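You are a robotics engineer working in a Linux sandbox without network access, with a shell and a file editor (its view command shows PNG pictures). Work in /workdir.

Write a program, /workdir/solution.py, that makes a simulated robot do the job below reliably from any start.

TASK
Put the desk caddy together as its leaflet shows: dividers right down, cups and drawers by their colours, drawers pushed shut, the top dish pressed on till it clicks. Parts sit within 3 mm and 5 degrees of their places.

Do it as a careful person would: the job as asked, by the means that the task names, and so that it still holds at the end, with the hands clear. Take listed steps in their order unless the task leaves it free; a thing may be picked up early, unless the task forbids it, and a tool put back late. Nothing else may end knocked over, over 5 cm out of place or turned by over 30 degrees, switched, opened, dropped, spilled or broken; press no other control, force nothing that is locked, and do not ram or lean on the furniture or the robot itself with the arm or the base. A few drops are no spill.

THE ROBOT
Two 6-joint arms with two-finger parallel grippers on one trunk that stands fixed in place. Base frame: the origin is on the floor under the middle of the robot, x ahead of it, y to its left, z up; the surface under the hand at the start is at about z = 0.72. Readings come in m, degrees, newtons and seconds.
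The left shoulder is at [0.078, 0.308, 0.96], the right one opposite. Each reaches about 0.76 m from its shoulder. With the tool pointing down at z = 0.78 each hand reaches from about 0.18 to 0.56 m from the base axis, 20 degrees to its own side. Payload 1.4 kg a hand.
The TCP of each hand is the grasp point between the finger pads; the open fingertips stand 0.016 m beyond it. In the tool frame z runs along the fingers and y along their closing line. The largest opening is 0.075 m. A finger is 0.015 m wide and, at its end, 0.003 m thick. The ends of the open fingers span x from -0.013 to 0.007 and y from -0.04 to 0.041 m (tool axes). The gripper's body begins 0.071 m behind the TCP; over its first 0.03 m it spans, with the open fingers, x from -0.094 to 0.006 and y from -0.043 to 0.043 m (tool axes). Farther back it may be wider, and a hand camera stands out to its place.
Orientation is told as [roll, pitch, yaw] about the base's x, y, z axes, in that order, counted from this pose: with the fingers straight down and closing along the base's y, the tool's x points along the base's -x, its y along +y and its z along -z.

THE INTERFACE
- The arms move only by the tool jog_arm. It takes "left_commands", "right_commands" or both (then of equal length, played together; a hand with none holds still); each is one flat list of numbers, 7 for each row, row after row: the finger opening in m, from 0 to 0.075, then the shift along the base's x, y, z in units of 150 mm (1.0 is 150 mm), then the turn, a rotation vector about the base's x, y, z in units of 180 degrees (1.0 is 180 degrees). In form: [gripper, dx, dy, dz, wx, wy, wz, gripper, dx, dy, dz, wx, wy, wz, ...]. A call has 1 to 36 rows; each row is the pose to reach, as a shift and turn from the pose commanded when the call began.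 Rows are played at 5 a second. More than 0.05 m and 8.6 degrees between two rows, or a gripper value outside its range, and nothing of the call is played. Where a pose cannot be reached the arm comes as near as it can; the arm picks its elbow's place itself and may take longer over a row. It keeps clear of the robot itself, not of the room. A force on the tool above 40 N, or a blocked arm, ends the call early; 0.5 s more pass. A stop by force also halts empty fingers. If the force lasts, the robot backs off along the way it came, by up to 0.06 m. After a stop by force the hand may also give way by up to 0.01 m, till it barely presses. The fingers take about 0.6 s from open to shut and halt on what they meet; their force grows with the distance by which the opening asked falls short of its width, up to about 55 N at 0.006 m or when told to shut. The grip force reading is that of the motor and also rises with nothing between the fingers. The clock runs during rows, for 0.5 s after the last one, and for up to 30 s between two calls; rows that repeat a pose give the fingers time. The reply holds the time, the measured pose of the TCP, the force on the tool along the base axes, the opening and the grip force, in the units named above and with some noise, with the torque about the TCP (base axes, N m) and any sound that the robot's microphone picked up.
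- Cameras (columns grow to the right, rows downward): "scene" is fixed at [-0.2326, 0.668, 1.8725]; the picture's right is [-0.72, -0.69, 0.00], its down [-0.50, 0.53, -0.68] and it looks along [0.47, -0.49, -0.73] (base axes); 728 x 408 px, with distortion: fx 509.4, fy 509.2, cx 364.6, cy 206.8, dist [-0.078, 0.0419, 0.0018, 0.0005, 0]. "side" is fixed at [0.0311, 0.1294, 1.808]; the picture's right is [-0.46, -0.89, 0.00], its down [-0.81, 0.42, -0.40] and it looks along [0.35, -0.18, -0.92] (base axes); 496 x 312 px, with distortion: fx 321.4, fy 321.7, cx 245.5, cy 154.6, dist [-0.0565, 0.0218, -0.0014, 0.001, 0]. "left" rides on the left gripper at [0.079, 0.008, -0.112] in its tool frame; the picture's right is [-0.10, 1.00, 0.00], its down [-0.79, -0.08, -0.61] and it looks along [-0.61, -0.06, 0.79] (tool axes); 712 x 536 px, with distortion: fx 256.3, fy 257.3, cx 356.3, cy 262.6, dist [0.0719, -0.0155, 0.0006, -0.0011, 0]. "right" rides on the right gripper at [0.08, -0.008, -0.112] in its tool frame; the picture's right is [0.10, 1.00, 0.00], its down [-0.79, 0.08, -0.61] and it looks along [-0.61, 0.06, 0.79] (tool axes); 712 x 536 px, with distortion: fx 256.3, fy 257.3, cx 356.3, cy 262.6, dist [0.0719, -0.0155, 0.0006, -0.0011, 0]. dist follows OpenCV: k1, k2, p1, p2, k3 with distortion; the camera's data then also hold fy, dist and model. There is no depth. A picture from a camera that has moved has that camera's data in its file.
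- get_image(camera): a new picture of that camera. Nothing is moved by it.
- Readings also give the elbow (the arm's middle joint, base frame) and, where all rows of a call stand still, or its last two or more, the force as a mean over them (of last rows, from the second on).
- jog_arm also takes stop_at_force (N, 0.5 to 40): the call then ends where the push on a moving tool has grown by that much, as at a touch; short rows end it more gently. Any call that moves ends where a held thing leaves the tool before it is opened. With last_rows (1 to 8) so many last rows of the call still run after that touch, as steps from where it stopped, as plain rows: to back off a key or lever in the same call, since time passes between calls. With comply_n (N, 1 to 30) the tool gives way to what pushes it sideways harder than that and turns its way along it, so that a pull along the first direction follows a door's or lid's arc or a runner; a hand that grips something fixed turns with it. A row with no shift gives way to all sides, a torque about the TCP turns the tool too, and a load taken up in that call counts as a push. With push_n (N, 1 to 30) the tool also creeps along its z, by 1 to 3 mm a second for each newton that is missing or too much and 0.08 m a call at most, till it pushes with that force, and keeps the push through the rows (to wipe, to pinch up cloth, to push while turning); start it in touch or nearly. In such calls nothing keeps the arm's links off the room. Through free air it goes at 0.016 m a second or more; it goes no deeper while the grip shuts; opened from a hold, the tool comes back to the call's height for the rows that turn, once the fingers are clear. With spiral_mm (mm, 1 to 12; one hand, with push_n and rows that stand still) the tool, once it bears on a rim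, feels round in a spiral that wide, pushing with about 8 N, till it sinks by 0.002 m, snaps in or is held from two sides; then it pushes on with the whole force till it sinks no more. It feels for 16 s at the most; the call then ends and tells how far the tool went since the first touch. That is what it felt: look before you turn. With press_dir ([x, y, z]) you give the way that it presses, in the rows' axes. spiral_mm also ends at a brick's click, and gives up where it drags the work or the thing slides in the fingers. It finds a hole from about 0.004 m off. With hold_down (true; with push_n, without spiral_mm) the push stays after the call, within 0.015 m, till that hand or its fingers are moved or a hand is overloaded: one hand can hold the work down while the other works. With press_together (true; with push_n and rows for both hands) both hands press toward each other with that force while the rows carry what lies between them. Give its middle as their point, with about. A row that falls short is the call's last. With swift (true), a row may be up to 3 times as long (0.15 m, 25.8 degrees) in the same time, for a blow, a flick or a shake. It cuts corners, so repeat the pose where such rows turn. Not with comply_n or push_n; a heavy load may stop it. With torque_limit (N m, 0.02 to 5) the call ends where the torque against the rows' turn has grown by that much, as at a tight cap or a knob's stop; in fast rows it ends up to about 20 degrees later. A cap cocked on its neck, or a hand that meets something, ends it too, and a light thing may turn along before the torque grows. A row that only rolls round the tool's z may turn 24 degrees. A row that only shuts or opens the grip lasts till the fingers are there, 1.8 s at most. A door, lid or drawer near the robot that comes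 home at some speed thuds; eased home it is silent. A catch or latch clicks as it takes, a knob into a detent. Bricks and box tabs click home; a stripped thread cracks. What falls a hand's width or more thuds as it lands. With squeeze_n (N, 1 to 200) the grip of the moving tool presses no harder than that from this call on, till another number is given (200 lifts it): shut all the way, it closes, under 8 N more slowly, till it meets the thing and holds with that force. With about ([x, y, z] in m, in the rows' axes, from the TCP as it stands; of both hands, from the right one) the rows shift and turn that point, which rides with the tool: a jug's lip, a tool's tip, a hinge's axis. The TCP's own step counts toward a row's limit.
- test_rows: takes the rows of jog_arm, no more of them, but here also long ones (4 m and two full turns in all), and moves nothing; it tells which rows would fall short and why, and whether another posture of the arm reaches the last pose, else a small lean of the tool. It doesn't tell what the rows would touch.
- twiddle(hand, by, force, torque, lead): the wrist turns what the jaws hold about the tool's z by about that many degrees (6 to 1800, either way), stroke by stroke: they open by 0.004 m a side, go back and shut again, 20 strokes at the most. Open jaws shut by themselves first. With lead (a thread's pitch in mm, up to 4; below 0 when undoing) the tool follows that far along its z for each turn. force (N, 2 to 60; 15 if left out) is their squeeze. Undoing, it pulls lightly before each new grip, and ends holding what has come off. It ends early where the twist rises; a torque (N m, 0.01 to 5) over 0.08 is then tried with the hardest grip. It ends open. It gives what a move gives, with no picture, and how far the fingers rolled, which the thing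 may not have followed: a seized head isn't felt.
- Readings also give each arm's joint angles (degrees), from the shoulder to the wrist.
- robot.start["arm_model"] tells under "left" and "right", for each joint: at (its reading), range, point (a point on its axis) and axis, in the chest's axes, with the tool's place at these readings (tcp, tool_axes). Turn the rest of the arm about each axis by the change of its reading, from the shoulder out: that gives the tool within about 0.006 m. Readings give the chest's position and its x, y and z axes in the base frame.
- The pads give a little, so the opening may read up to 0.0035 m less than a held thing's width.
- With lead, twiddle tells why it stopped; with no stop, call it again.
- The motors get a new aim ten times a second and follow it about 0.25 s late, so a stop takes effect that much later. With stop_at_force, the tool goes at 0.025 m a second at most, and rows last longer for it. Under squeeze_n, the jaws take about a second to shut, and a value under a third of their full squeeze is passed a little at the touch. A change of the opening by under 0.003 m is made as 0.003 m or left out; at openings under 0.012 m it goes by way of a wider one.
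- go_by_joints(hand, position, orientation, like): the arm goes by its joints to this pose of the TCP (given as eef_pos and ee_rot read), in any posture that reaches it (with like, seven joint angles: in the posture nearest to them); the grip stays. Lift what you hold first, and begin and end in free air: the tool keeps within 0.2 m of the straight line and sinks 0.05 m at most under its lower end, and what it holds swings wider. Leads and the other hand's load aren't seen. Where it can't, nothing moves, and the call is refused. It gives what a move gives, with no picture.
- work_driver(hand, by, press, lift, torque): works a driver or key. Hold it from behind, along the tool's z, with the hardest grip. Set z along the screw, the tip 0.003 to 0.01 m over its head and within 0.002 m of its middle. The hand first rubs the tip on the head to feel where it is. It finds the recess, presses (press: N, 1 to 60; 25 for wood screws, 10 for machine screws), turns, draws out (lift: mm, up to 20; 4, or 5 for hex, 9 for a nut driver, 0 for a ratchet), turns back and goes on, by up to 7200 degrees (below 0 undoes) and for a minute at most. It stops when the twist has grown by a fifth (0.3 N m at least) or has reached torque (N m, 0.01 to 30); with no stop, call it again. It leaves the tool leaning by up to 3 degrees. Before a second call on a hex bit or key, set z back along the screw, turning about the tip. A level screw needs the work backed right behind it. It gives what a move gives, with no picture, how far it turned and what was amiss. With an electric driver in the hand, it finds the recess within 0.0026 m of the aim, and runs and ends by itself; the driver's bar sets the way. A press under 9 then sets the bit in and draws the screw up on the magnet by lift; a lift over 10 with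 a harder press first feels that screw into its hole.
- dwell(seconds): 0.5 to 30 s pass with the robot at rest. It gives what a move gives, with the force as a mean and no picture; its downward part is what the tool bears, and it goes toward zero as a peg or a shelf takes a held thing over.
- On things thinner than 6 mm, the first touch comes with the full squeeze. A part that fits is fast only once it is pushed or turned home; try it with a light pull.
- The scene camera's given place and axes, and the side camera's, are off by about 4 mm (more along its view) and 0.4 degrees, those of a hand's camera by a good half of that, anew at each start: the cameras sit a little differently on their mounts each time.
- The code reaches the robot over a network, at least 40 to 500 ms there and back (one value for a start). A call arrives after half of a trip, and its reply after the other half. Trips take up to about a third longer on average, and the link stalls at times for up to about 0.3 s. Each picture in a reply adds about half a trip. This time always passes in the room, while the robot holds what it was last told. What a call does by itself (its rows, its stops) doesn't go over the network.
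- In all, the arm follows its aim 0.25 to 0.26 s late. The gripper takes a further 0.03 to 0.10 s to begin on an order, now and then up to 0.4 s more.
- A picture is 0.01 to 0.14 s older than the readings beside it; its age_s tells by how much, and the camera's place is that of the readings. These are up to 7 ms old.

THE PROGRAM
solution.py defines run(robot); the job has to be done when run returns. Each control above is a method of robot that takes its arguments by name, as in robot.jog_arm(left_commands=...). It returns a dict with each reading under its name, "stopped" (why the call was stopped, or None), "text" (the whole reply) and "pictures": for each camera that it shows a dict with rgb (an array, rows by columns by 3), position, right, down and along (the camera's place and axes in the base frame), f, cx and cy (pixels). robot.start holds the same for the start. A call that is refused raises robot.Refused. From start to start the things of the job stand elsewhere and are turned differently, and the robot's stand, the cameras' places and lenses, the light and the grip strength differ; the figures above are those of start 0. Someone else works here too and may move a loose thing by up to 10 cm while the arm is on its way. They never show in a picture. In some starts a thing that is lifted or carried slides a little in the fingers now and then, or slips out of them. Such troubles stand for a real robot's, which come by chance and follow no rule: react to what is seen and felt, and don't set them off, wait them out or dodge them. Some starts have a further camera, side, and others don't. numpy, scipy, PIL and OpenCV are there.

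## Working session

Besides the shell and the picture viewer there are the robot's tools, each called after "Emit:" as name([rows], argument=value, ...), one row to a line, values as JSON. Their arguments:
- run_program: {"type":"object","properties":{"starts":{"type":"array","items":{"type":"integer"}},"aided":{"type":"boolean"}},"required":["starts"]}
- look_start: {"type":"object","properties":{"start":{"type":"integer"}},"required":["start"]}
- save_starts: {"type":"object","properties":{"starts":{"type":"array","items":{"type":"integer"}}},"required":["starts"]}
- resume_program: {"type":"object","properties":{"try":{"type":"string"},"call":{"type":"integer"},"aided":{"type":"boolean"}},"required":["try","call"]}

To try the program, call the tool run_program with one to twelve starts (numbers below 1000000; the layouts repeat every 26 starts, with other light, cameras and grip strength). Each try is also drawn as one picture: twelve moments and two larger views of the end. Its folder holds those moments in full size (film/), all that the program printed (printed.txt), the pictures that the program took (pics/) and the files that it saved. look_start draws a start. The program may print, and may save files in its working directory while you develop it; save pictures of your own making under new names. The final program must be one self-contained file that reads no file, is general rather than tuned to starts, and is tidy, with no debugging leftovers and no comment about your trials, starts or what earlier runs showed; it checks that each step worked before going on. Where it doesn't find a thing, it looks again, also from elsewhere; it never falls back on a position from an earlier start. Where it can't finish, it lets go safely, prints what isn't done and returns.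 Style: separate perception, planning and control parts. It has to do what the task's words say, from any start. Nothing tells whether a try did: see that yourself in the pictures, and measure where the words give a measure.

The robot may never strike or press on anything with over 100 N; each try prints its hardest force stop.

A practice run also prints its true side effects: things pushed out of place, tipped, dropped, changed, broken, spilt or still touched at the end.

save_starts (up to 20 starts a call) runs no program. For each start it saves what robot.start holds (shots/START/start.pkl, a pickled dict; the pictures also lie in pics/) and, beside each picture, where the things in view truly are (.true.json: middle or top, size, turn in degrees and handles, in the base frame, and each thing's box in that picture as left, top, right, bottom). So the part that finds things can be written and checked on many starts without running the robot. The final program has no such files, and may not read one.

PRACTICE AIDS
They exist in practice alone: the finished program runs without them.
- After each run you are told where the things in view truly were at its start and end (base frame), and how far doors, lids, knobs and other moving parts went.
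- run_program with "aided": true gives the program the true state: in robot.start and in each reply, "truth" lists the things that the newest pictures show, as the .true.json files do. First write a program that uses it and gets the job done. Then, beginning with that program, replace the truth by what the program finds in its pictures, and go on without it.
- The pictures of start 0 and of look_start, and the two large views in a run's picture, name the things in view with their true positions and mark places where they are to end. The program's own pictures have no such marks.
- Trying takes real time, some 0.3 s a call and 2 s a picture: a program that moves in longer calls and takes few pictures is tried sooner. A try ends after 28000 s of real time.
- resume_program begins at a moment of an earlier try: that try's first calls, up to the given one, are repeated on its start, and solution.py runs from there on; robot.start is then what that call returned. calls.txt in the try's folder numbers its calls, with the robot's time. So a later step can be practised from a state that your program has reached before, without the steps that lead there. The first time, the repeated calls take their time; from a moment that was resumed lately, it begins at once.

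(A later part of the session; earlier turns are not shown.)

```bash
cd /workdir; ls; ls runs | tail -30; wc -l src/*.py dev/*.py; cat src/1_geometry.py src/2_product.py
```

```text
dev
pics
runs
shots
solution.py
src
start0
tools_summary.py
view
003_start2
004_start5
005_start5
006_start5
007_start5
008_start2
008_start7
009_start2
009_start7
010_start0
010_start1
010_start11
010_start22
010_start23
010_start6
010_start7
010_start9
011_start7
   160 src/1_geometry.py
   101 src/2_product.py
   376 src/3_perception.py
   200 src/4_control.py
   322 src/5_job.py
    22 dev/base0.py
    61 dev/base1.py
     5 dev/build.py
    23 dev/bundle.py
   118 dev/edge0.py
    22 dev/geo.py
    52 dev/hooks.py
    37 dev/kin.py
    16 dev/logs.py
    31 dev/models0.py
    14 dev/mont.py
    29 dev/off.py
    11 dev/t1.py
    11 dev/t10.py
    25 dev/t11.py
    11 dev/t12.py
    24 dev/t13.py
    25 dev/t14.py
    18 dev/t15.py
    16 dev/t16.py
    14 dev/t2.py
    26 dev/t3.py
    20 dev/t4.py
    25 dev/t5.py
    18 dev/t6.py
    19 dev/t7.py
    23 dev/t8.py
    10 dev/t9.py
  1885 total
"""Assembles the desk caddy: dividers, cups, drawers and top dish, in the leaflet's order.

Lengths are millimetres. A pose is a 4 x 4 matrix. The file has five parts:
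geometry, the product, perception, arm control, and the planning of the job.
"""
import itertools
from dataclasses import dataclass

import cv2
import numpy as np
from numpy.linalg import inv, norm
from scipy.optimize import least_squares
from scipy.spatial import ConvexHull
from scipy.spatial.transform import Rotation

# ======================================================================== geometry

DESK = 720.0
FINGERS_DOWN = np.diag([-1.0, 1.0, -1.0, 1.0])


def frame(rotation, position):
    pose = np.eye(4)
    pose[:3, :3], pose[:3, 3] = rotation, position
    return pose


def at(x=0.0, y=0.0, z=0.0, roll=0.0, pitch=0.0, yaw=0.0):
    """A pose from a shift and turns (degrees) about x, then y, then z."""
    return frame(Rotation.from_euler('xyz', [roll, pitch, yaw], degrees=True).as_matrix(), [x, y, z])


def about(point, **turns):
    """A turn about a point."""
    return at(*point, **turns) @ at(*-np.asarray(point, float))


def twist(vector):
    return frame(Rotation.from_rotvec(vector[3:]).as_matrix(), vector[:3])


def untwist(pose):
    return np.r_[pose[:3, 3], Rotation.from_matrix(pose[:3, :3]).as_rotvec()]


def apply(pose, points):
    return np.asarray(points, float) @ pose[:3, :3].T + pose[:3, 3]


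def unit(vectors):
    return vectors / (norm(vectors, axis=-1, keepdims=True) + 1e-12)


def yaw_of(pose):
    return np.degrees(np.arctan2(pose[1, 0], pose[0, 0]))


def apart(a, b):
    """The distance and the angle (degrees) between two poses."""
    step = untwist(inv(a) @ b)
    return norm(step[:3]), np.degrees(norm(step[3:]))


def line(a, b, step=5.0, turn=2.0):
    """Poses along the straight way from a to b, without a."""
    distance, angle = apart(a, b)
    count = int(max(1, np.ceil(distance / step), np.ceil(angle / turn)))
    whole = untwist(inv(a) @ b)
    return [a @ twist(whole * (i + 1) / count) for i in range(count)]


def tool_pose(x, y, z, heading=0.0, tilt=0.0, lean=0.0):
    """Fingers down at a point. They tilt toward the heading, and lean toward its left."""
    return at(x, y, z, yaw=heading) @ at(roll=lean) @ at(pitch=-tilt) @ FINGERS_DOWN


def prism(outline, axis, low, high):
    """The corners of a convex outline drawn out along an axis."""
    flat = np.array(outline, float)
    return np.vstack([np.insert(flat, axis, low, axis=1), np.insert(flat, axis, high, axis=1)])


def box(x0, x1, y0, y1, z0, z1):
    return prism([(x0, y0), (x1, y0), (x1, y1), (x0, y1)], 2, z0, z1)


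class Shape:
    """A union of convex solids, with points sampled along its creases."""
    SPACING = 1.5

    def __init__(self, solids, creases=True):
        planes = [np.unique(ConvexHull(s).equations.round(6), axis=0) for s in solids]
        most = max(map(len, planes))
        self.planes = np.array([np.vstack([p] + [p[:1]] * (most - len(p))) for p in planes], np.float32)
        self.corners = np.vstack(solids)
        self.low, self.high = self.corners.min(0), self.corners.max(0)
        self.middle = (self.low + self.high) / 2
        if creases:
            self._sample_creases(solids)

    def _sample_creases(self, prisms):
        points, ways, ranks = [], [], []
        for corners in prisms:
            n = len(corners) // 2
            for i in range(n):
                j = (i + 1) % n
                for a, b in (corners[[i, j]], corners[[i + n, j + n]], corners[[i, i + n]]):
                    count = int(norm(b - a) / self.SPACING)
                    points += [a + (b - a) * (k + 0.5) / count for k in range(count)]
                    ways += [unit(b - a)] * count
                    ranks += [k - count // 2 for k in range(count)]
        points, ways = np.array(points), np.array(ways)
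        u = unit(np.cross(ways, [0.31, 0.52, 0.79]))
        v = np.cross(ways, u)
        filled = np.mean([self.contains(points + 0.1 * (np.cos(a) * u + np.sin(a) * v))
                          for a in np.linspace(0.05, 0.05 + 2 * np.pi, 24, endpoint=False)], axis=0)
        keep = np.zeros(len(points), bool)
        keep[np.unique(np.c_[points, ways ** 2].round(1), axis=0, return_index=True)[1]] = True
        keep &= filled < 0.43
        self.points, self.ways, self.ranks = points[keep], ways[keep], np.array(ranks)[keep]

    def contains(self, points):
        heights = np.tensordot(points, self.planes[..., :3], (1, 2)) + self.planes[..., 3]
        return (heights <= 0).all(2).any(1)

    def cast(self, origin, rays):
        """How far each ray goes before it meets the shape, and the normal there."""
        depth, normal = np.full(len(rays), np.inf), np.zeros((len(rays), 3))
        a, b = (self.low - origin) / (rays + 1e-12), (self.high - origin) / (rays + 1e-12)
        near = np.flatnonzero(np.minimum(a, b).max(1) <= np.maximum(a, b).min(1))
        if len(near):
            slope = np.tensordot(rays[near].astype(np.float32), self.planes[..., :3], (1, 2)) + np.float32(1e-9)
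            reach = -(self.planes[..., :3] @ origin + self.planes[..., 3]).astype(np.float32) / slope
            entries = np.where(slope < 0, reach, -np.inf)
            entry, leave = entries.max(2), np.where(slope > 0, reach, np.inf).min(2)
            entry[(entry > leave) | (entry < 0)] = np.inf
            rows, solid = np.arange(len(near)), entry.argmin(1)
            depth[near] = entry[rows, solid]
            normal[near] = self.planes[solid, entries[rows, solid].argmax(1), :3]
        return depth, normal


class Thing:
    """A rigid thing. Its pose is kept relative to what carries it: a tray, the body or a hand."""

    def __init__(self, name, shape, colour, parent=None, local=None):
        self.name, self.shape, self.colour = name, shape, np.array(colour, float)
        self.parent, self.local = parent, np.eye(4) if local is None else local

    @property
    def pose(self):
        return self.local if self.parent is None else self.parent.pose @ self.local

    def put(self, pose, parent):
        self.parent, self.local = parent, pose if parent is None else inv(parent.pose) @ pose

    def moves_with(self, other):
        return other is self or other is self.parent or (
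            isinstance(self.parent, Thing) and self.parent.moves_with(other))


# ======================================================================== the product
# Each thing has its origin in the middle of its underside, x to the right and y to the rear.

DESK_COLOUR = (1.0, 1.0, 1.0)
COLOURS = {'cream': (2.8, 2.7, 2.36), 'teal': (0.65, 1.0, 1.0), 'steel': (1.45, 1.6, 1.68),
           'grey': (1.68, 1.82, 1.88), 'blue': (0.6, 1.0, 1.6), 'pink': (1.55, 0.98, 1.08),
           'red': (1.55, 0.57, 0.51), 'yellow': (2.3, 1.8, 0.6), 'green': (0.81, 1.52, 0.96),
           'black': (0.92, 0.92, 0.9)}
FLOOR = 4.0
TOWER_X, BAY_X = -90.0, 28.5


def body_solids():
    solids = [box(-120, 120, -60, 60, 0, 4), box(-120, -117, -60, 60, 4, 100), box(-63, -60, -60, 60, 4, 100),
              box(-117, -63, 57, 60, 4, 100), box(-117, -63, -60, -57, 94, 100),
              box(-60, 117, -60, -57, 4, 42), box(-60, 117, 57, 60, 4, 78),
              prism([(-60, 4), (60, 4), (60, 78), (-60, 42)], 0, 117, 120)]
    solids += [box(-117, -63, -60, 57, z, z + 3) for z in (31, 61, 91)]
    for (y, height), x, side in itertools.product(((-19, 44), (19, 60)), (-60, 113), (-1, 1)):
        solids.append(box(x, x + 4, y + 1.9 * side, y + 5 * side, 4, height))
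    return solids


def long_divider_solids(height, slot_floor):
    solids = [box(-88, 88, -1.5, 1.5, 0, slot_floor),
              prism([(-27.5, slot_floor), (27.5, slot_floor), (27.5, height - 2), (25.5, height),
                     (-25.5, height), (-27.5, height - 2)], 1, -1.5, 1.5)]
    for s in (-1, 1):
        solids.append(prism([(88 * s, slot_floor), (31.5 * s, slot_floor), (31.5 * s, height - 2),
                             (33.5 * s, height), (88 * s, height)], 1, -1.5, 1.5))
    return solids


def cross_divider_solids():
    ys, feet = (-56.5, -21, -17, 17, 21, 56.5), (0, 27, 0, 36, 0)
    tops = [59 + y * 34 / 113 for y in ys]
    return [prism([(ys[i], z), (ys[i + 1], z), (ys[i + 1], tops[i + 1]), (ys[i], tops[i])], 0, -1.5, 1.5)
            for i, z in enumerate(feet)]


def ring(width, depth, inset, corner):
    """The outline of a rectangle whose corners are cut off."""
    a, b, c = width / 2 - inset, depth / 2 - inset, max(corner - 0.6 * inset, 0.3)
    return [(c - a, -b), (a - c, -b), (a, c - b), (a, b - c), (a - c, b), (c - a, b), (-a, b - c), (-a, c - b)]


def tub_solids(width, depth, height, wall, corner, foot, taper):
    """An open box with rounded corners, on a foot that tapers."""
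    outer, inner = ring(width, depth, 0, corner), ring(width, depth, wall, corner)
    base = np.vstack([np.insert(ring(width, depth, taper, corner), 2, 0, axis=1), np.insert(outer, 2, foot, axis=1)])
    return [base] + [prism([outer[i - 1], outer[i], inner[i], inner[i - 1]], 2, foot, height) for i in range(8)]


def drawer_solids():
    nose = np.vstack([prism([(-26.5, 0), (26.5, 0), (26.5, 26), (-26.5, 26)], 1, 54, 54)[:4],
                      prism([(-24.5, 2), (24.5, 2), (24.5, 24), (-24.5, 24)], 1, 57, 57)[:4]])
    return [box(-26.5, 26.5, -57, 54, 0, 3), box(-26.5, -23.5, -57, 54, 3, 26), box(23.5, 26.5, -57, 54, 3, 26),
            box(-23.5, 23.5, -57, -54, 3, 26), box(-9, 9, -71, -57, 8, 18), nose]


def holder_solids():
    solids = []
    for side in (-1, 1):
        solids += [box(-15, 15, y + 2 * side, y + 6.7 * side, 4, 18) for y in (80, 130)]
        solids += [box(x + 2 * side, x + 6.7 * side, -27, 3, 4, 18) for x in (-35, 35)]
    return solids


def finger_corners(side):
    """A finger and a small margin, in tool axes, with its pad at y = 0."""
    sections = ((17.5, -5, 5), (0, -20, 9), (-20, -40, 16), (-40, -63, 25), (-62, -88, 30))
    return np.array([(x, y * side, z) for z, far, thick in sections for x in (far, 9) for y in (-1, thick)], float)


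class Kit:
    """The caddy's parts, where they are packed, and where the leaflet puts them."""

    def __init__(self):
        tray = tub_solids(200, 330, 10.7, 2.5, 7, FLOOR, 0)
        self.body = Thing('body', Shape(body_solids()), COLOURS['cream'])
        self.dividers_tray = Thing('dividers tray', Shape(tray + holder_solids()), COLOURS['teal'])
        self.drawers_tray = Thing('drawers tray', Shape(tray), COLOURS['teal'])
        cross = Shape(cross_divider_solids())
        drawer = Shape(drawer_solids())
        right, left = self.dividers_tray, self.drawers_tray
        leaflet = (
            ('low long divider', Shape(long_divider_solids(54, 26)), 'steel', right, (0, 80), (BAY_X, -19, FLOOR)),
            ('tall long divider', Shape(long_divider_solids(70, 34)), 'steel', right, (0, 130), (BAY_X, 19, FLOOR)),
            ('left cross divider', cross, 'steel', right, (-35, -12), (BAY_X - 29.5, 0, FLOOR)),
            ('right cross divider', cross, 'steel', right, (35, -12), (BAY_X + 29.5, 0, FLOOR)),
            ('blue cup', Shape(tub_solids(54, 34, 98, 2, 2.3, 6, 2)), 'blue', right, (-45, -122), (BAY_X, 38.7, FLOOR)),
            ('pink cup', Shape(tub_solids(54, 34, 74, 2, 2.3, 6, 2)), 'pink', right, (45, -122), (BAY_X, -38.7, FLOOR)),
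            ('red drawer', drawer, 'red', left, (-43, -69.5), (TOWER_X, -0.5, 4)),
            ('yellow drawer', drawer, 'yellow', left, (43, -69.5), (TOWER_X, -0.5, 34)),
            ('green drawer', drawer, 'green', left, (-43, 85.5), (TOWER_X, -0.5, 64)),
            ('top dish', Shape(tub_solids(53, 113, 22, 2, 2.3, 3, 2)), 'grey', left, (43, 82), (TOWER_X, 0, 94)))
        self.parts = [Thing(name, shape, COLOURS[colour], tray, at(*packed, FLOOR))
                      for name, shape, colour, tray, packed, _ in leaflet]
        self.seats = {row[0]: at(*row[-1]) for row in leaflet}
```

```bash
cd /workdir; cat src/3_perception.py
```

```text
# ======================================================================== perception
# Things are found by their colour and then measured by fitting their model's edges to the pictures.

RANDOM = np.random.default_rng(0)


def doubt(shift, turn):
    """Standard deviations (mm, degrees) for a thing that may have moved in every way."""
    return np.r_[np.broadcast_to(shift, 3), np.radians(np.broadcast_to(turn, 3))] + 1e-5


def flat_doubt(shift, turn):
    """Standard deviations for a thing that stands on something level."""
    return doubt((shift, shift, 0), (0, 0, turn))


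def camera_pose(picture):
    axes = np.array([picture['right'], picture['down'], picture['along']], float).T
    return frame(Rotation.from_matrix(axes).as_matrix(), np.array(picture['position']) * 1000)


class View:
    """A picture, the camera that took it, and the things that may stand in it."""

    def __init__(self, picture, owner, things):
        self.owner, self.things = owner, things
        self.image = cv2.GaussianBlur(picture['rgb'].astype(np.float32), (0, 0), 0.7)
        self.size = np.array(self.image.shape[1::-1])
        self.focal = np.array([picture['f'], picture.get('fy', picture['f'])])
        self.centre = np.array([picture['cx'], picture['cy']]) - 0.5
        self.distortion = picture.get('dist', np.zeros(5))

    def project(self, points):
        local = apply(inv(self.owner.camera), points)
        x, y = np.moveaxis(local[..., :2] / np.maximum(local[..., 2:], 1.0), -1, 0).clip(-2, 2)
        k1, k2, p1, p2, k3 = self.distortion
        r2 = np.minimum(x * x + y * y, 4)
        gain = 1 + r2 * (k1 + r2 * (k2 + r2 * k3))
        bent = np.stack([x * gain + 2 * p1 * x * y + p2 * (r2 + 2 * x * x),
                         y * gain + 2 * p2 * x * y + p1 * (r2 + 2 * y * y)], -1)
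        return np.where(local[..., 2:] > 15, self.centre + self.focal * bent, -1e4)

    def inside(self, pixels, margin=0):
        return ((pixels >= margin) & (pixels <= self.size - 1 - margin)).all(-1)

    def trace(self, rays):
        """For each ray from the camera: the depth, the thing met (-1 the desk, -2 unknown) and its normal."""
        origin = self.owner.camera[:3, 3]
        depth = (DESK - 0.5 - origin[2]) / np.minimum(rays[:, 2], -1e-6)
        ahead = origin[0] + depth * rays[:, 0]
        met, normals = np.where((ahead > 250) & (ahead < 740), -1, -2), np.tile([0.0, 0, 1], (len(rays), 1))
        for k, thing in enumerate(self.things):
            pose = thing.pose
            reach, normal = thing.shape.cast(apply(inv(pose), origin), rays @ pose[:3, :3])
            nearer = reach < depth
            depth[nearer], met[nearer], normals[nearer] = reach[nearer], k, normal[nearer] @ pose[:3, :3].T
        return depth, met, normals

    def likeness(self, colour):
        """How well each pixel fits a colour, taking the grey desk and gripper as the reference."""
        grid = np.mgrid[-1.1:1.1:40j, -0.9:0.9:30j].reshape(2, -1).T
        rays = unit(np.c_[grid, np.ones(len(grid))]) @ self.owner.camera[:3, :3].T
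        met = self.trace(rays)[1]
        pixels = self.project(self.owner.camera[:3, 3] + 100 * rays)
        grey = np.array([t.name == 'hand' for t in self.things] + [False, True])[met] & self.inside(pixels)
        reference = np.median(self.image[tuple(pixels[grey].astype(int).T[::-1])], axis=0)
        error = np.log((cv2.GaussianBlur(self.image, (0, 0), 1.0) + 2) / (reference + 2) / colour)
        hue = np.log(colour) - np.log(colour).mean()
        bright = error.mean(2)
        along = error @ unit(hue)
        aside = error @ np.cross(unit(hue), unit(np.ones(3)))
        return np.exp(-0.5 * ((bright / 0.55) ** 2 + (along / (0.05 + 0.4 * norm(hue))) ** 2
                              + (aside / (0.05 + 0.15 * norm(hue))) ** 2))


class Outline:
    """The edges of some things that a view should show, and the contrast expected across each."""

    def __init__(self, view, things, gap=3.0):
        self.view, self.things = view, things
        origin = view.owner.camera[:3, 3]
        points = np.vstack([apply(t.pose, t.shape.points) for t in things])
        ways = np.vstack([t.shape.ways @ t.pose[:3, :3].T for t in things])
        ranks = np.concatenate([t.shape.ranks for t in things])
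        whose = np.repeat(np.arange(len(things)), [len(t.shape.ranks) for t in things])
        pixels = view.project(points)
        along = view.project(points + ways) - pixels
        stride = 2 ** np.ceil(np.log2(np.maximum(gap / (Shape.SPACING * norm(along, axis=1) + 0.05), 1)))
        keep = np.flatnonzero(view.inside(pixels, 5) & (ranks % stride == 0))
        keep = keep[view.trace(unit(points[keep] - origin))[0] > norm(points[keep] - origin, axis=1) - 0.4]
        points, ways, pixels, whose = points[keep], ways[keep], pixels[keep], whose[keep]
        across = unit(along[keep])[:, ::-1] * [-1, 1]
        slopes = np.stack([((view.project(points + 0.1 * e) - pixels) * across).sum(1) * 10 for e in np.eye(3)], 1)
        aside = unit(np.cross(ways, points - origin))
        aside *= 0.6 / ((slopes * aside).sum(1, keepdims=True) + 1e-9)
        contrast, worth = self._expect(np.array([view.things.index(t) for t in things])[whose],
                                       view.trace(unit(points - aside - origin)),
                                       view.trace(unit(points + aside - origin)))
        keep = worth > 0
        self.points, self.pixels, self.across, self.whose = points[keep], pixels[keep], across[keep], whose[keep]
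        self.slopes, self.contrast, self.worth = slopes[keep], contrast[keep], worth[keep]

    def __len__(self):
        return len(self.points)

    def _expect(self, own, before, after):
        """The step in log colour across each edge (zero where its sign is unknown) and how much the edge counts."""
        things = self.view.things
        colours = np.log([t.colour for t in things] + [DESK_COLOUR] * 2)
        hands = np.array([t.name == 'hand' for t in things] + [False] * 2)
        (depth_a, met_a, normal_a), (depth_b, met_b, normal_b) = before, after
        jump = np.abs(depth_b - depth_a) > 5
        front = np.where(jump, np.sign(depth_a - depth_b), 0)
        shading = 0.25 * (normal_b - normal_a)[:, 2] + 0.15 * front * np.where(front > 0, normal_b.T, normal_a.T)[2]
        contrast = colours[met_b] - colours[met_a] + shading[:, None]
        strong = norm(contrast, axis=1)
        unsure = (met_a == -2) | (met_b == -2) | (strong < 0.2)
        worth = np.where(unsure, 0.35, np.clip(0.4 + 0.6 * strong, 0, 1))
        rounded = (met_a == met_b) & ~jump & ((normal_a * normal_b).sum(1) > 0.5)
        worth[((met_a != own) & (met_b != own)) | hands[met_a] | hands[met_b] | rounded] = 0
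        return np.where(unsure[:, None], 0, contrast), worth

    def jacobian(self, nodes):
        """How far each edge moves across itself, in pixels, as each node is nudged in its own axes."""
        blocks = []
        for node in nodes:
            sign = np.array([[int(t.moves_with(node)) - int(node is self.view.owner)] for t in self.things])
            pose, slopes = node.pose, self.slopes * sign[self.whose]
            blocks += [slopes @ pose[:3, :3], np.cross(self.points - pose[:3, 3], slopes) @ pose[:3, :3]]
        return np.hstack(blocks)

    def find_steps(self, centres, reach, most):
        """The places (pixels across each edge) and strengths of the fitting colour steps in the picture."""
        places = centres[:, None] + np.arange(-reach - 1, reach + 1.01, 0.5)
        pixels = self.pixels[:, None] + places[..., None] * self.across[:, None]
        along = (self.across[:, ::-1] * [1.5, -1.5])[:, None]
        profile = sum(cv2.remap(self.view.image, (pixels + k * along).astype(np.float32), None, cv2.INTER_CUBIC,
                                borderMode=cv2.BORDER_REPLICATE) for k in (-1, 0, 1)) / 3
        slope = profile[:, 2:] - profile[:, :-2]
        steep = norm(slope, axis=2)
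        before, here, after = steep[:, :-2], steep[:, 1:-1], steep[:, 2:]
        places = places[:, 2:-2] + 0.25 * (before - after) / np.minimum(before - 2 * here + after, -1e-6)
        relative = slope[:, 1:-1] / (np.maximum(profile[:, 2:-2], 0) + 12)
        height = norm(relative, axis=2)
        expected = norm(self.contrast, axis=1, keepdims=True)
        agree = np.where(expected > 0, (unit(relative) * unit(self.contrast)[:, None]).sum(2).clip(0), 1)
        strength = agree * height ** 2 / (height ** 2 + (0.025 + 0.04 * expected) ** 2)
        strength *= (here >= before) & (here > after) & self.view.inside(pixels[:, 2:-2], 2)
        best = np.argsort(-strength, axis=1)[:, :most]
        return np.take_along_axis(places, best, 1), np.take_along_axis(strength, best, 1)


def attract(places, strengths, offsets, width):
    """For edges lying at these offsets: how sure each is to be on a step, and how far off that step is."""
    gaps = places - offsets[..., None]
    likeness = strengths * np.exp(-0.5 * (gaps / width) ** 2)
    total = likeness.sum(-1)
    return total / (total + 0.25), (likeness * gaps).sum(-1) / (total + 1e-9), likeness.max(-1)


def best_offsets(outline, centres, basis, places, strengths):
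    """Searches the shifts centres + basis @ z, z about normal, for the one that puts most edges on steps."""
    some = np.arange(len(outline))[::max(1, len(outline) // 130)]
    centres_all, basis_all = centres, basis
    centres, basis, places, strengths = centres[some], basis[some], places[some], strengths[some]
    worth = outline.worth[some] / outline.worth[some].sum()

    def merit(z, width):
        return attract(places, strengths, centres + z @ basis.T, width)[2] @ worth - 0.004 * (z * z).sum(1)

    spread = np.sqrt((basis ** 2).sum(1).mean())
    width = np.clip(0.3 * spread, 1.2, 6)
    z = RANDOM.normal(size=(int(np.clip(200 * spread, 100, 2000)), basis.shape[1])) * 1.3
    z[0] = 0
    z = z[np.r_[0, np.argsort(-merit(z, width))[:30]]]
    for width in np.geomspace(width, 0.9, 12):
        sure, gaps, _ = attract(places, strengths, centres + z @ basis.T, width)
        weighted = (sure * worth * 40 / width ** 2)[..., None] * basis
        pull = (weighted * gaps[..., None]).sum(1) - z
        z += np.linalg.solve(weighted.transpose(0, 2, 1) @ basis + np.eye(basis.shape[1]), pull[..., None])[..., 0]
    return centres_all + basis_all @ z[merit(z, 1.0).argmax()]


@dataclass
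class Fit:
    """For each thing, the share of its edges that were found and how many were looked for."""
    support: dict
    amount: dict
    information: np.ndarray

    def saw(self, thing, least=0.4):
        return self.support.get(thing, 0) >= least

    def overall(self, things):
        amounts = [self.amount.get(t, 0) for t in things]
        return np.dot(amounts, [self.support.get(t, 0) for t in things]) / (sum(amounts) + 20)


def fit_edges(views, groups, doubts, rounds=4):
    """Corrects the poses of doubtful things and hands so that the things' edges lie on the pictures' edges.

    The groups of things are matched in their order, each within the doubt that those before it have left."""
    nodes = list(doubts)
    sigma = np.concatenate([doubts[n] for n in nodes])
    prior, moved = np.diag(1 / sigma ** 2), np.zeros(len(sigma))
    for round_number in range(rounds):
        searching = round_number < rounds - 2
        normal, pull = prior.copy(), -prior @ moved
        found, amount = {}, {}
        for things, view in itertools.product(filter(None, groups), views):
            outline = Outline(view, things, 5.0 if searching else 3.0)
            if outline.worth.sum() < 5:
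                continue
            jacobian, offsets = outline.jacobian(nodes), np.zeros(len(outline))
            if searching:
                room = np.linalg.cholesky(inv(prior + 0.05 * (normal - prior)))
                u, s, _ = np.linalg.svd(jacobian @ room, full_matrices=False)
                basis = (u * s)[:, :9]
                if round_number:
                    basis *= min(1.0, 3.0 / np.sqrt((basis ** 2).sum(1).mean() + 1e-9))
                else:
                    offsets = jacobian @ np.linalg.solve(normal, pull)
                reach = int(np.clip(3 * np.percentile(norm(basis, axis=1), 80) + 3, 4, 45))
                places, strengths = outline.find_steps(offsets, reach, 3 + reach // 6)
                offsets = best_offsets(outline, offsets, basis, places, strengths)
            else:
                places, strengths = outline.find_steps(offsets, 3, 3)
            sure, gaps, likeness = attract(places, strengths, offsets, 1.0)
            for k, thing in enumerate(things):
                worth = outline.worth * (outline.whose == k)
                found[thing] = found.get(thing, 0) + likeness @ worth
                amount[thing] = amount.get(thing, 0) + worth.sum()
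                if likeness @ worth > 0.3 * worth.sum() + 0.5:
                    weights = sure * worth / (0.25 + sure @ worth / 120)
                    normal += jacobian.T @ (weights[:, None] * jacobian)
                    pull += jacobian.T @ (weights * (offsets + gaps))
        step = np.linalg.solve(normal, pull)
        moved += step
        for node, nudge in zip(nodes, step.reshape(-1, 6)):
            node.local = node.local @ twist(nudge)
    return Fit({t: found[t] / (amount[t] + 2) for t in found}, amount, normal)


def colour_guesses(view, group, rest, reach, turn, count):
    """The best places, by colour alone, for a group whose first thing rests like `rest`, within a reach and a turn."""
    probes = []
    for thing in group:
        shape = thing.shape
        points = shape.points[RANDOM.integers(len(shape.points), size=30 + 90 // len(group))] - shape.middle
        half = (shape.high - shape.low) / 2
        inner = points * RANDOM.uniform(0.2, 0.8, (len(points), 1)) ** 0.33
        outer = points * (1 + (5 + 0.06 * half.max()) / half)
        pose = rest @ inv(group[0].pose) @ thing.pose
        probes.append((cv2.GaussianBlur(view.likeness(thing.colour), (0, 0), 2.0),
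                       apply(pose, shape.middle + np.array([inner, outer])) - rest[:3, 3]))
    size = (group[0].shape.high - group[0].shape.low).max()
    steps = np.arange(-reach, reach + 1, 3 + size / 60)
    shifts = np.array([(x, y, 0) for x in steps for y in steps]) + rest[:3, 3]
    yaws = np.arange(-turn, turn + 1, np.clip(1200 / size, 4, 10))
    scores = np.zeros((len(yaws), len(shifts)))
    for (i, yaw), (likeness, points) in itertools.product(enumerate(yaws), probes):
        pixels = view.project(shifts[:, None, None] + apply(at(yaw=yaw), points))
        column, row = np.moveaxis(pixels.round().clip(0, view.size - 1).astype(int), -1, 0)
        seen = view.inside(pixels)
        means = (likeness[row, column] * seen).sum(2) / (seen.sum(2) + 0.3 * points.shape[1])
        scores[i] += means[:, 0] - 0.8 * means[:, 1]
    guesses = []
    for _ in range(count):
        i, j = np.unravel_index(scores.argmax(), scores.shape)
        guesses.append(frame(at(yaw=yaws[i])[:3, :3] @ rest[:3, :3], shifts[j]))
        scores[np.ix_(np.abs(yaws - yaws[i]) < 11, norm(shifts - shifts[j], axis=1) < 8 + size / 20)] = -9
    return guesses


def search(view, group, rests, reach, turn, doubts, count=4):
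    """Looks widely for the first thing of a group, and leaves it at the best place if it was found."""
    thing = group[0]
    before = {node: node.local for node in [thing, *doubts]}
    best, best_score = before, 0.38
    for guess in [g for rest in rests for g in colour_guesses(view, group, rest, reach, turn, count)]:
        thing.put(guess, thing.parent)
        upright = np.abs(guess[2, :3])
        score = fit_edges([view], [group], {thing: doubt(7 * (1 - upright), 5 * upright), **doubts}, 5).overall(group)
        if score > best_score:
            best, best_score = {node: node.local for node in before}, score
        for node, local in before.items():
            node.local = local
    for node, local in best.items():
        node.local = local
    return best is not before


@dataclass
class Sighting:
    """Where a hand's camera stood relative to a thing, at some joint readings."""
    arm: object
    joints: np.ndarray
    thing: Thing
    camera: np.ndarray
    whitener: np.ndarray


def calibrate(arms, sightings):
    """Finds each arm's joint zero errors and camera mount, and the places of the sighted things."""
    things = list(dict.fromkeys(s.thing for s in sightings))
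    spread = np.r_[np.radians([0.8, 1.3, 1.5, 2.0, 2.0, 2.5]), doubt((1.5, 1.5, 3.0), 0.25)]

    def unpack(x):
        errors = x[:12 * len(arms)].reshape(-1, 12) * spread
        places = x[12 * len(arms):].reshape(-1, 3)
        return ({arm: (e[:6], arm.told_mount @ twist(e[6:])) for arm, e in zip(arms, errors)},
                {t: at(px, py, DESK, yaw=yaw) for t, (px, py, yaw) in zip(things, places)})

    def residuals(x):
        models, places = unpack(x)
        out = [x[:12 * len(arms)]]
        for s in sightings:
            offsets, mount = models[s.arm]
            miss = s.whitener @ untwist(mount @ inv(places[s.thing] @ s.camera) @ s.arm.forward(s.joints + offsets))
            out.append(miss / (1 + miss @ miss / 25) ** 0.25)
        return np.concatenate(out)

    start = np.concatenate([np.zeros(12 * len(arms))] + [[*t.pose[:2, 3], yaw_of(t.pose)] for t in things])
    models, places = unpack(least_squares(residuals, start, x_scale='jac', max_nfev=25).x)
    for arm, (offsets, mount) in models.items():
        arm.offsets, arm.mount, arm.local = offsets, mount, np.eye(4)
    for thing, pose in places.items():
        thing.local = pose


class Scene:
    """What the robot knows of the things on the desk, and its ways to learn more."""

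    def __init__(self, kit, arms):
        self.kit, self.arms = kit, arms
        self.known, self.sightings = [], []

    def view(self, arm):
        return View(arm.picture(), arm, self.known + [t for a in self.arms for t in (*a.fingers, a.palm)])

    def group(self, base):
        """A tray with what is still packed on it, or the body."""
        return [base] + [p for p in self.kit.parts if p.parent is base and base is not self.kit.body]

    def discover(self, arm, base, x, y):
        """Searches a picture for the body or a tray in a wide region round (x, y)."""
        group = self.group(base)
        self.known += [t for t in group if t not in self.known]
        base.local = at(z=-1000)
        return search(self.view(arm), group, [at(x, y, DESK, yaw=-90)], 150, 48, {arm: doubt(5, 2)})

    def sight(self, arm, base):
        """Takes a picture of the body or a tray to calibrate the arm by."""
        view, group = self.view(arm), self.group(base)
        fit = [fit_edges([view], [group], {arm: doubt(8, turn)}) for turn in (3, 1.5)][-1]
        dev_fit('sight', [view], fit)  #dev
        if fit.overall(group) < 0.48:
            return False
        whitener = np.linalg.cholesky(inv(inv(fit.information) + np.diag(doubt(0.9, 0.2) ** 2))).T
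        self.sightings.append(Sighting(arm, arm.joints, base, inv(base.pose) @ arm.camera, whitener))
        calibrate(self.arms, self.sightings)
        return True

    def look(self, arms, base, part=None, part_doubt=None, base_doubt=flat_doubt(3, 1.5)):
        """Measures the hands, the body or a tray, and a part against each other."""
        views = [self.view(arm) for arm in arms]
        doubts = {base: base_doubt, **{arm: doubt(2.5, 0.5) for arm in arms}}
        if part is not None:
            doubts[part] = part_doubt
        groups = [[t for t in self.group(base) if t is not part], [part] if part else []]
        dev_before(views, groups, doubts)  #dev
        fit = fit_edges(views, groups, doubts)
        dev_fit('look', views, fit, part)  #dev
        return fit
```

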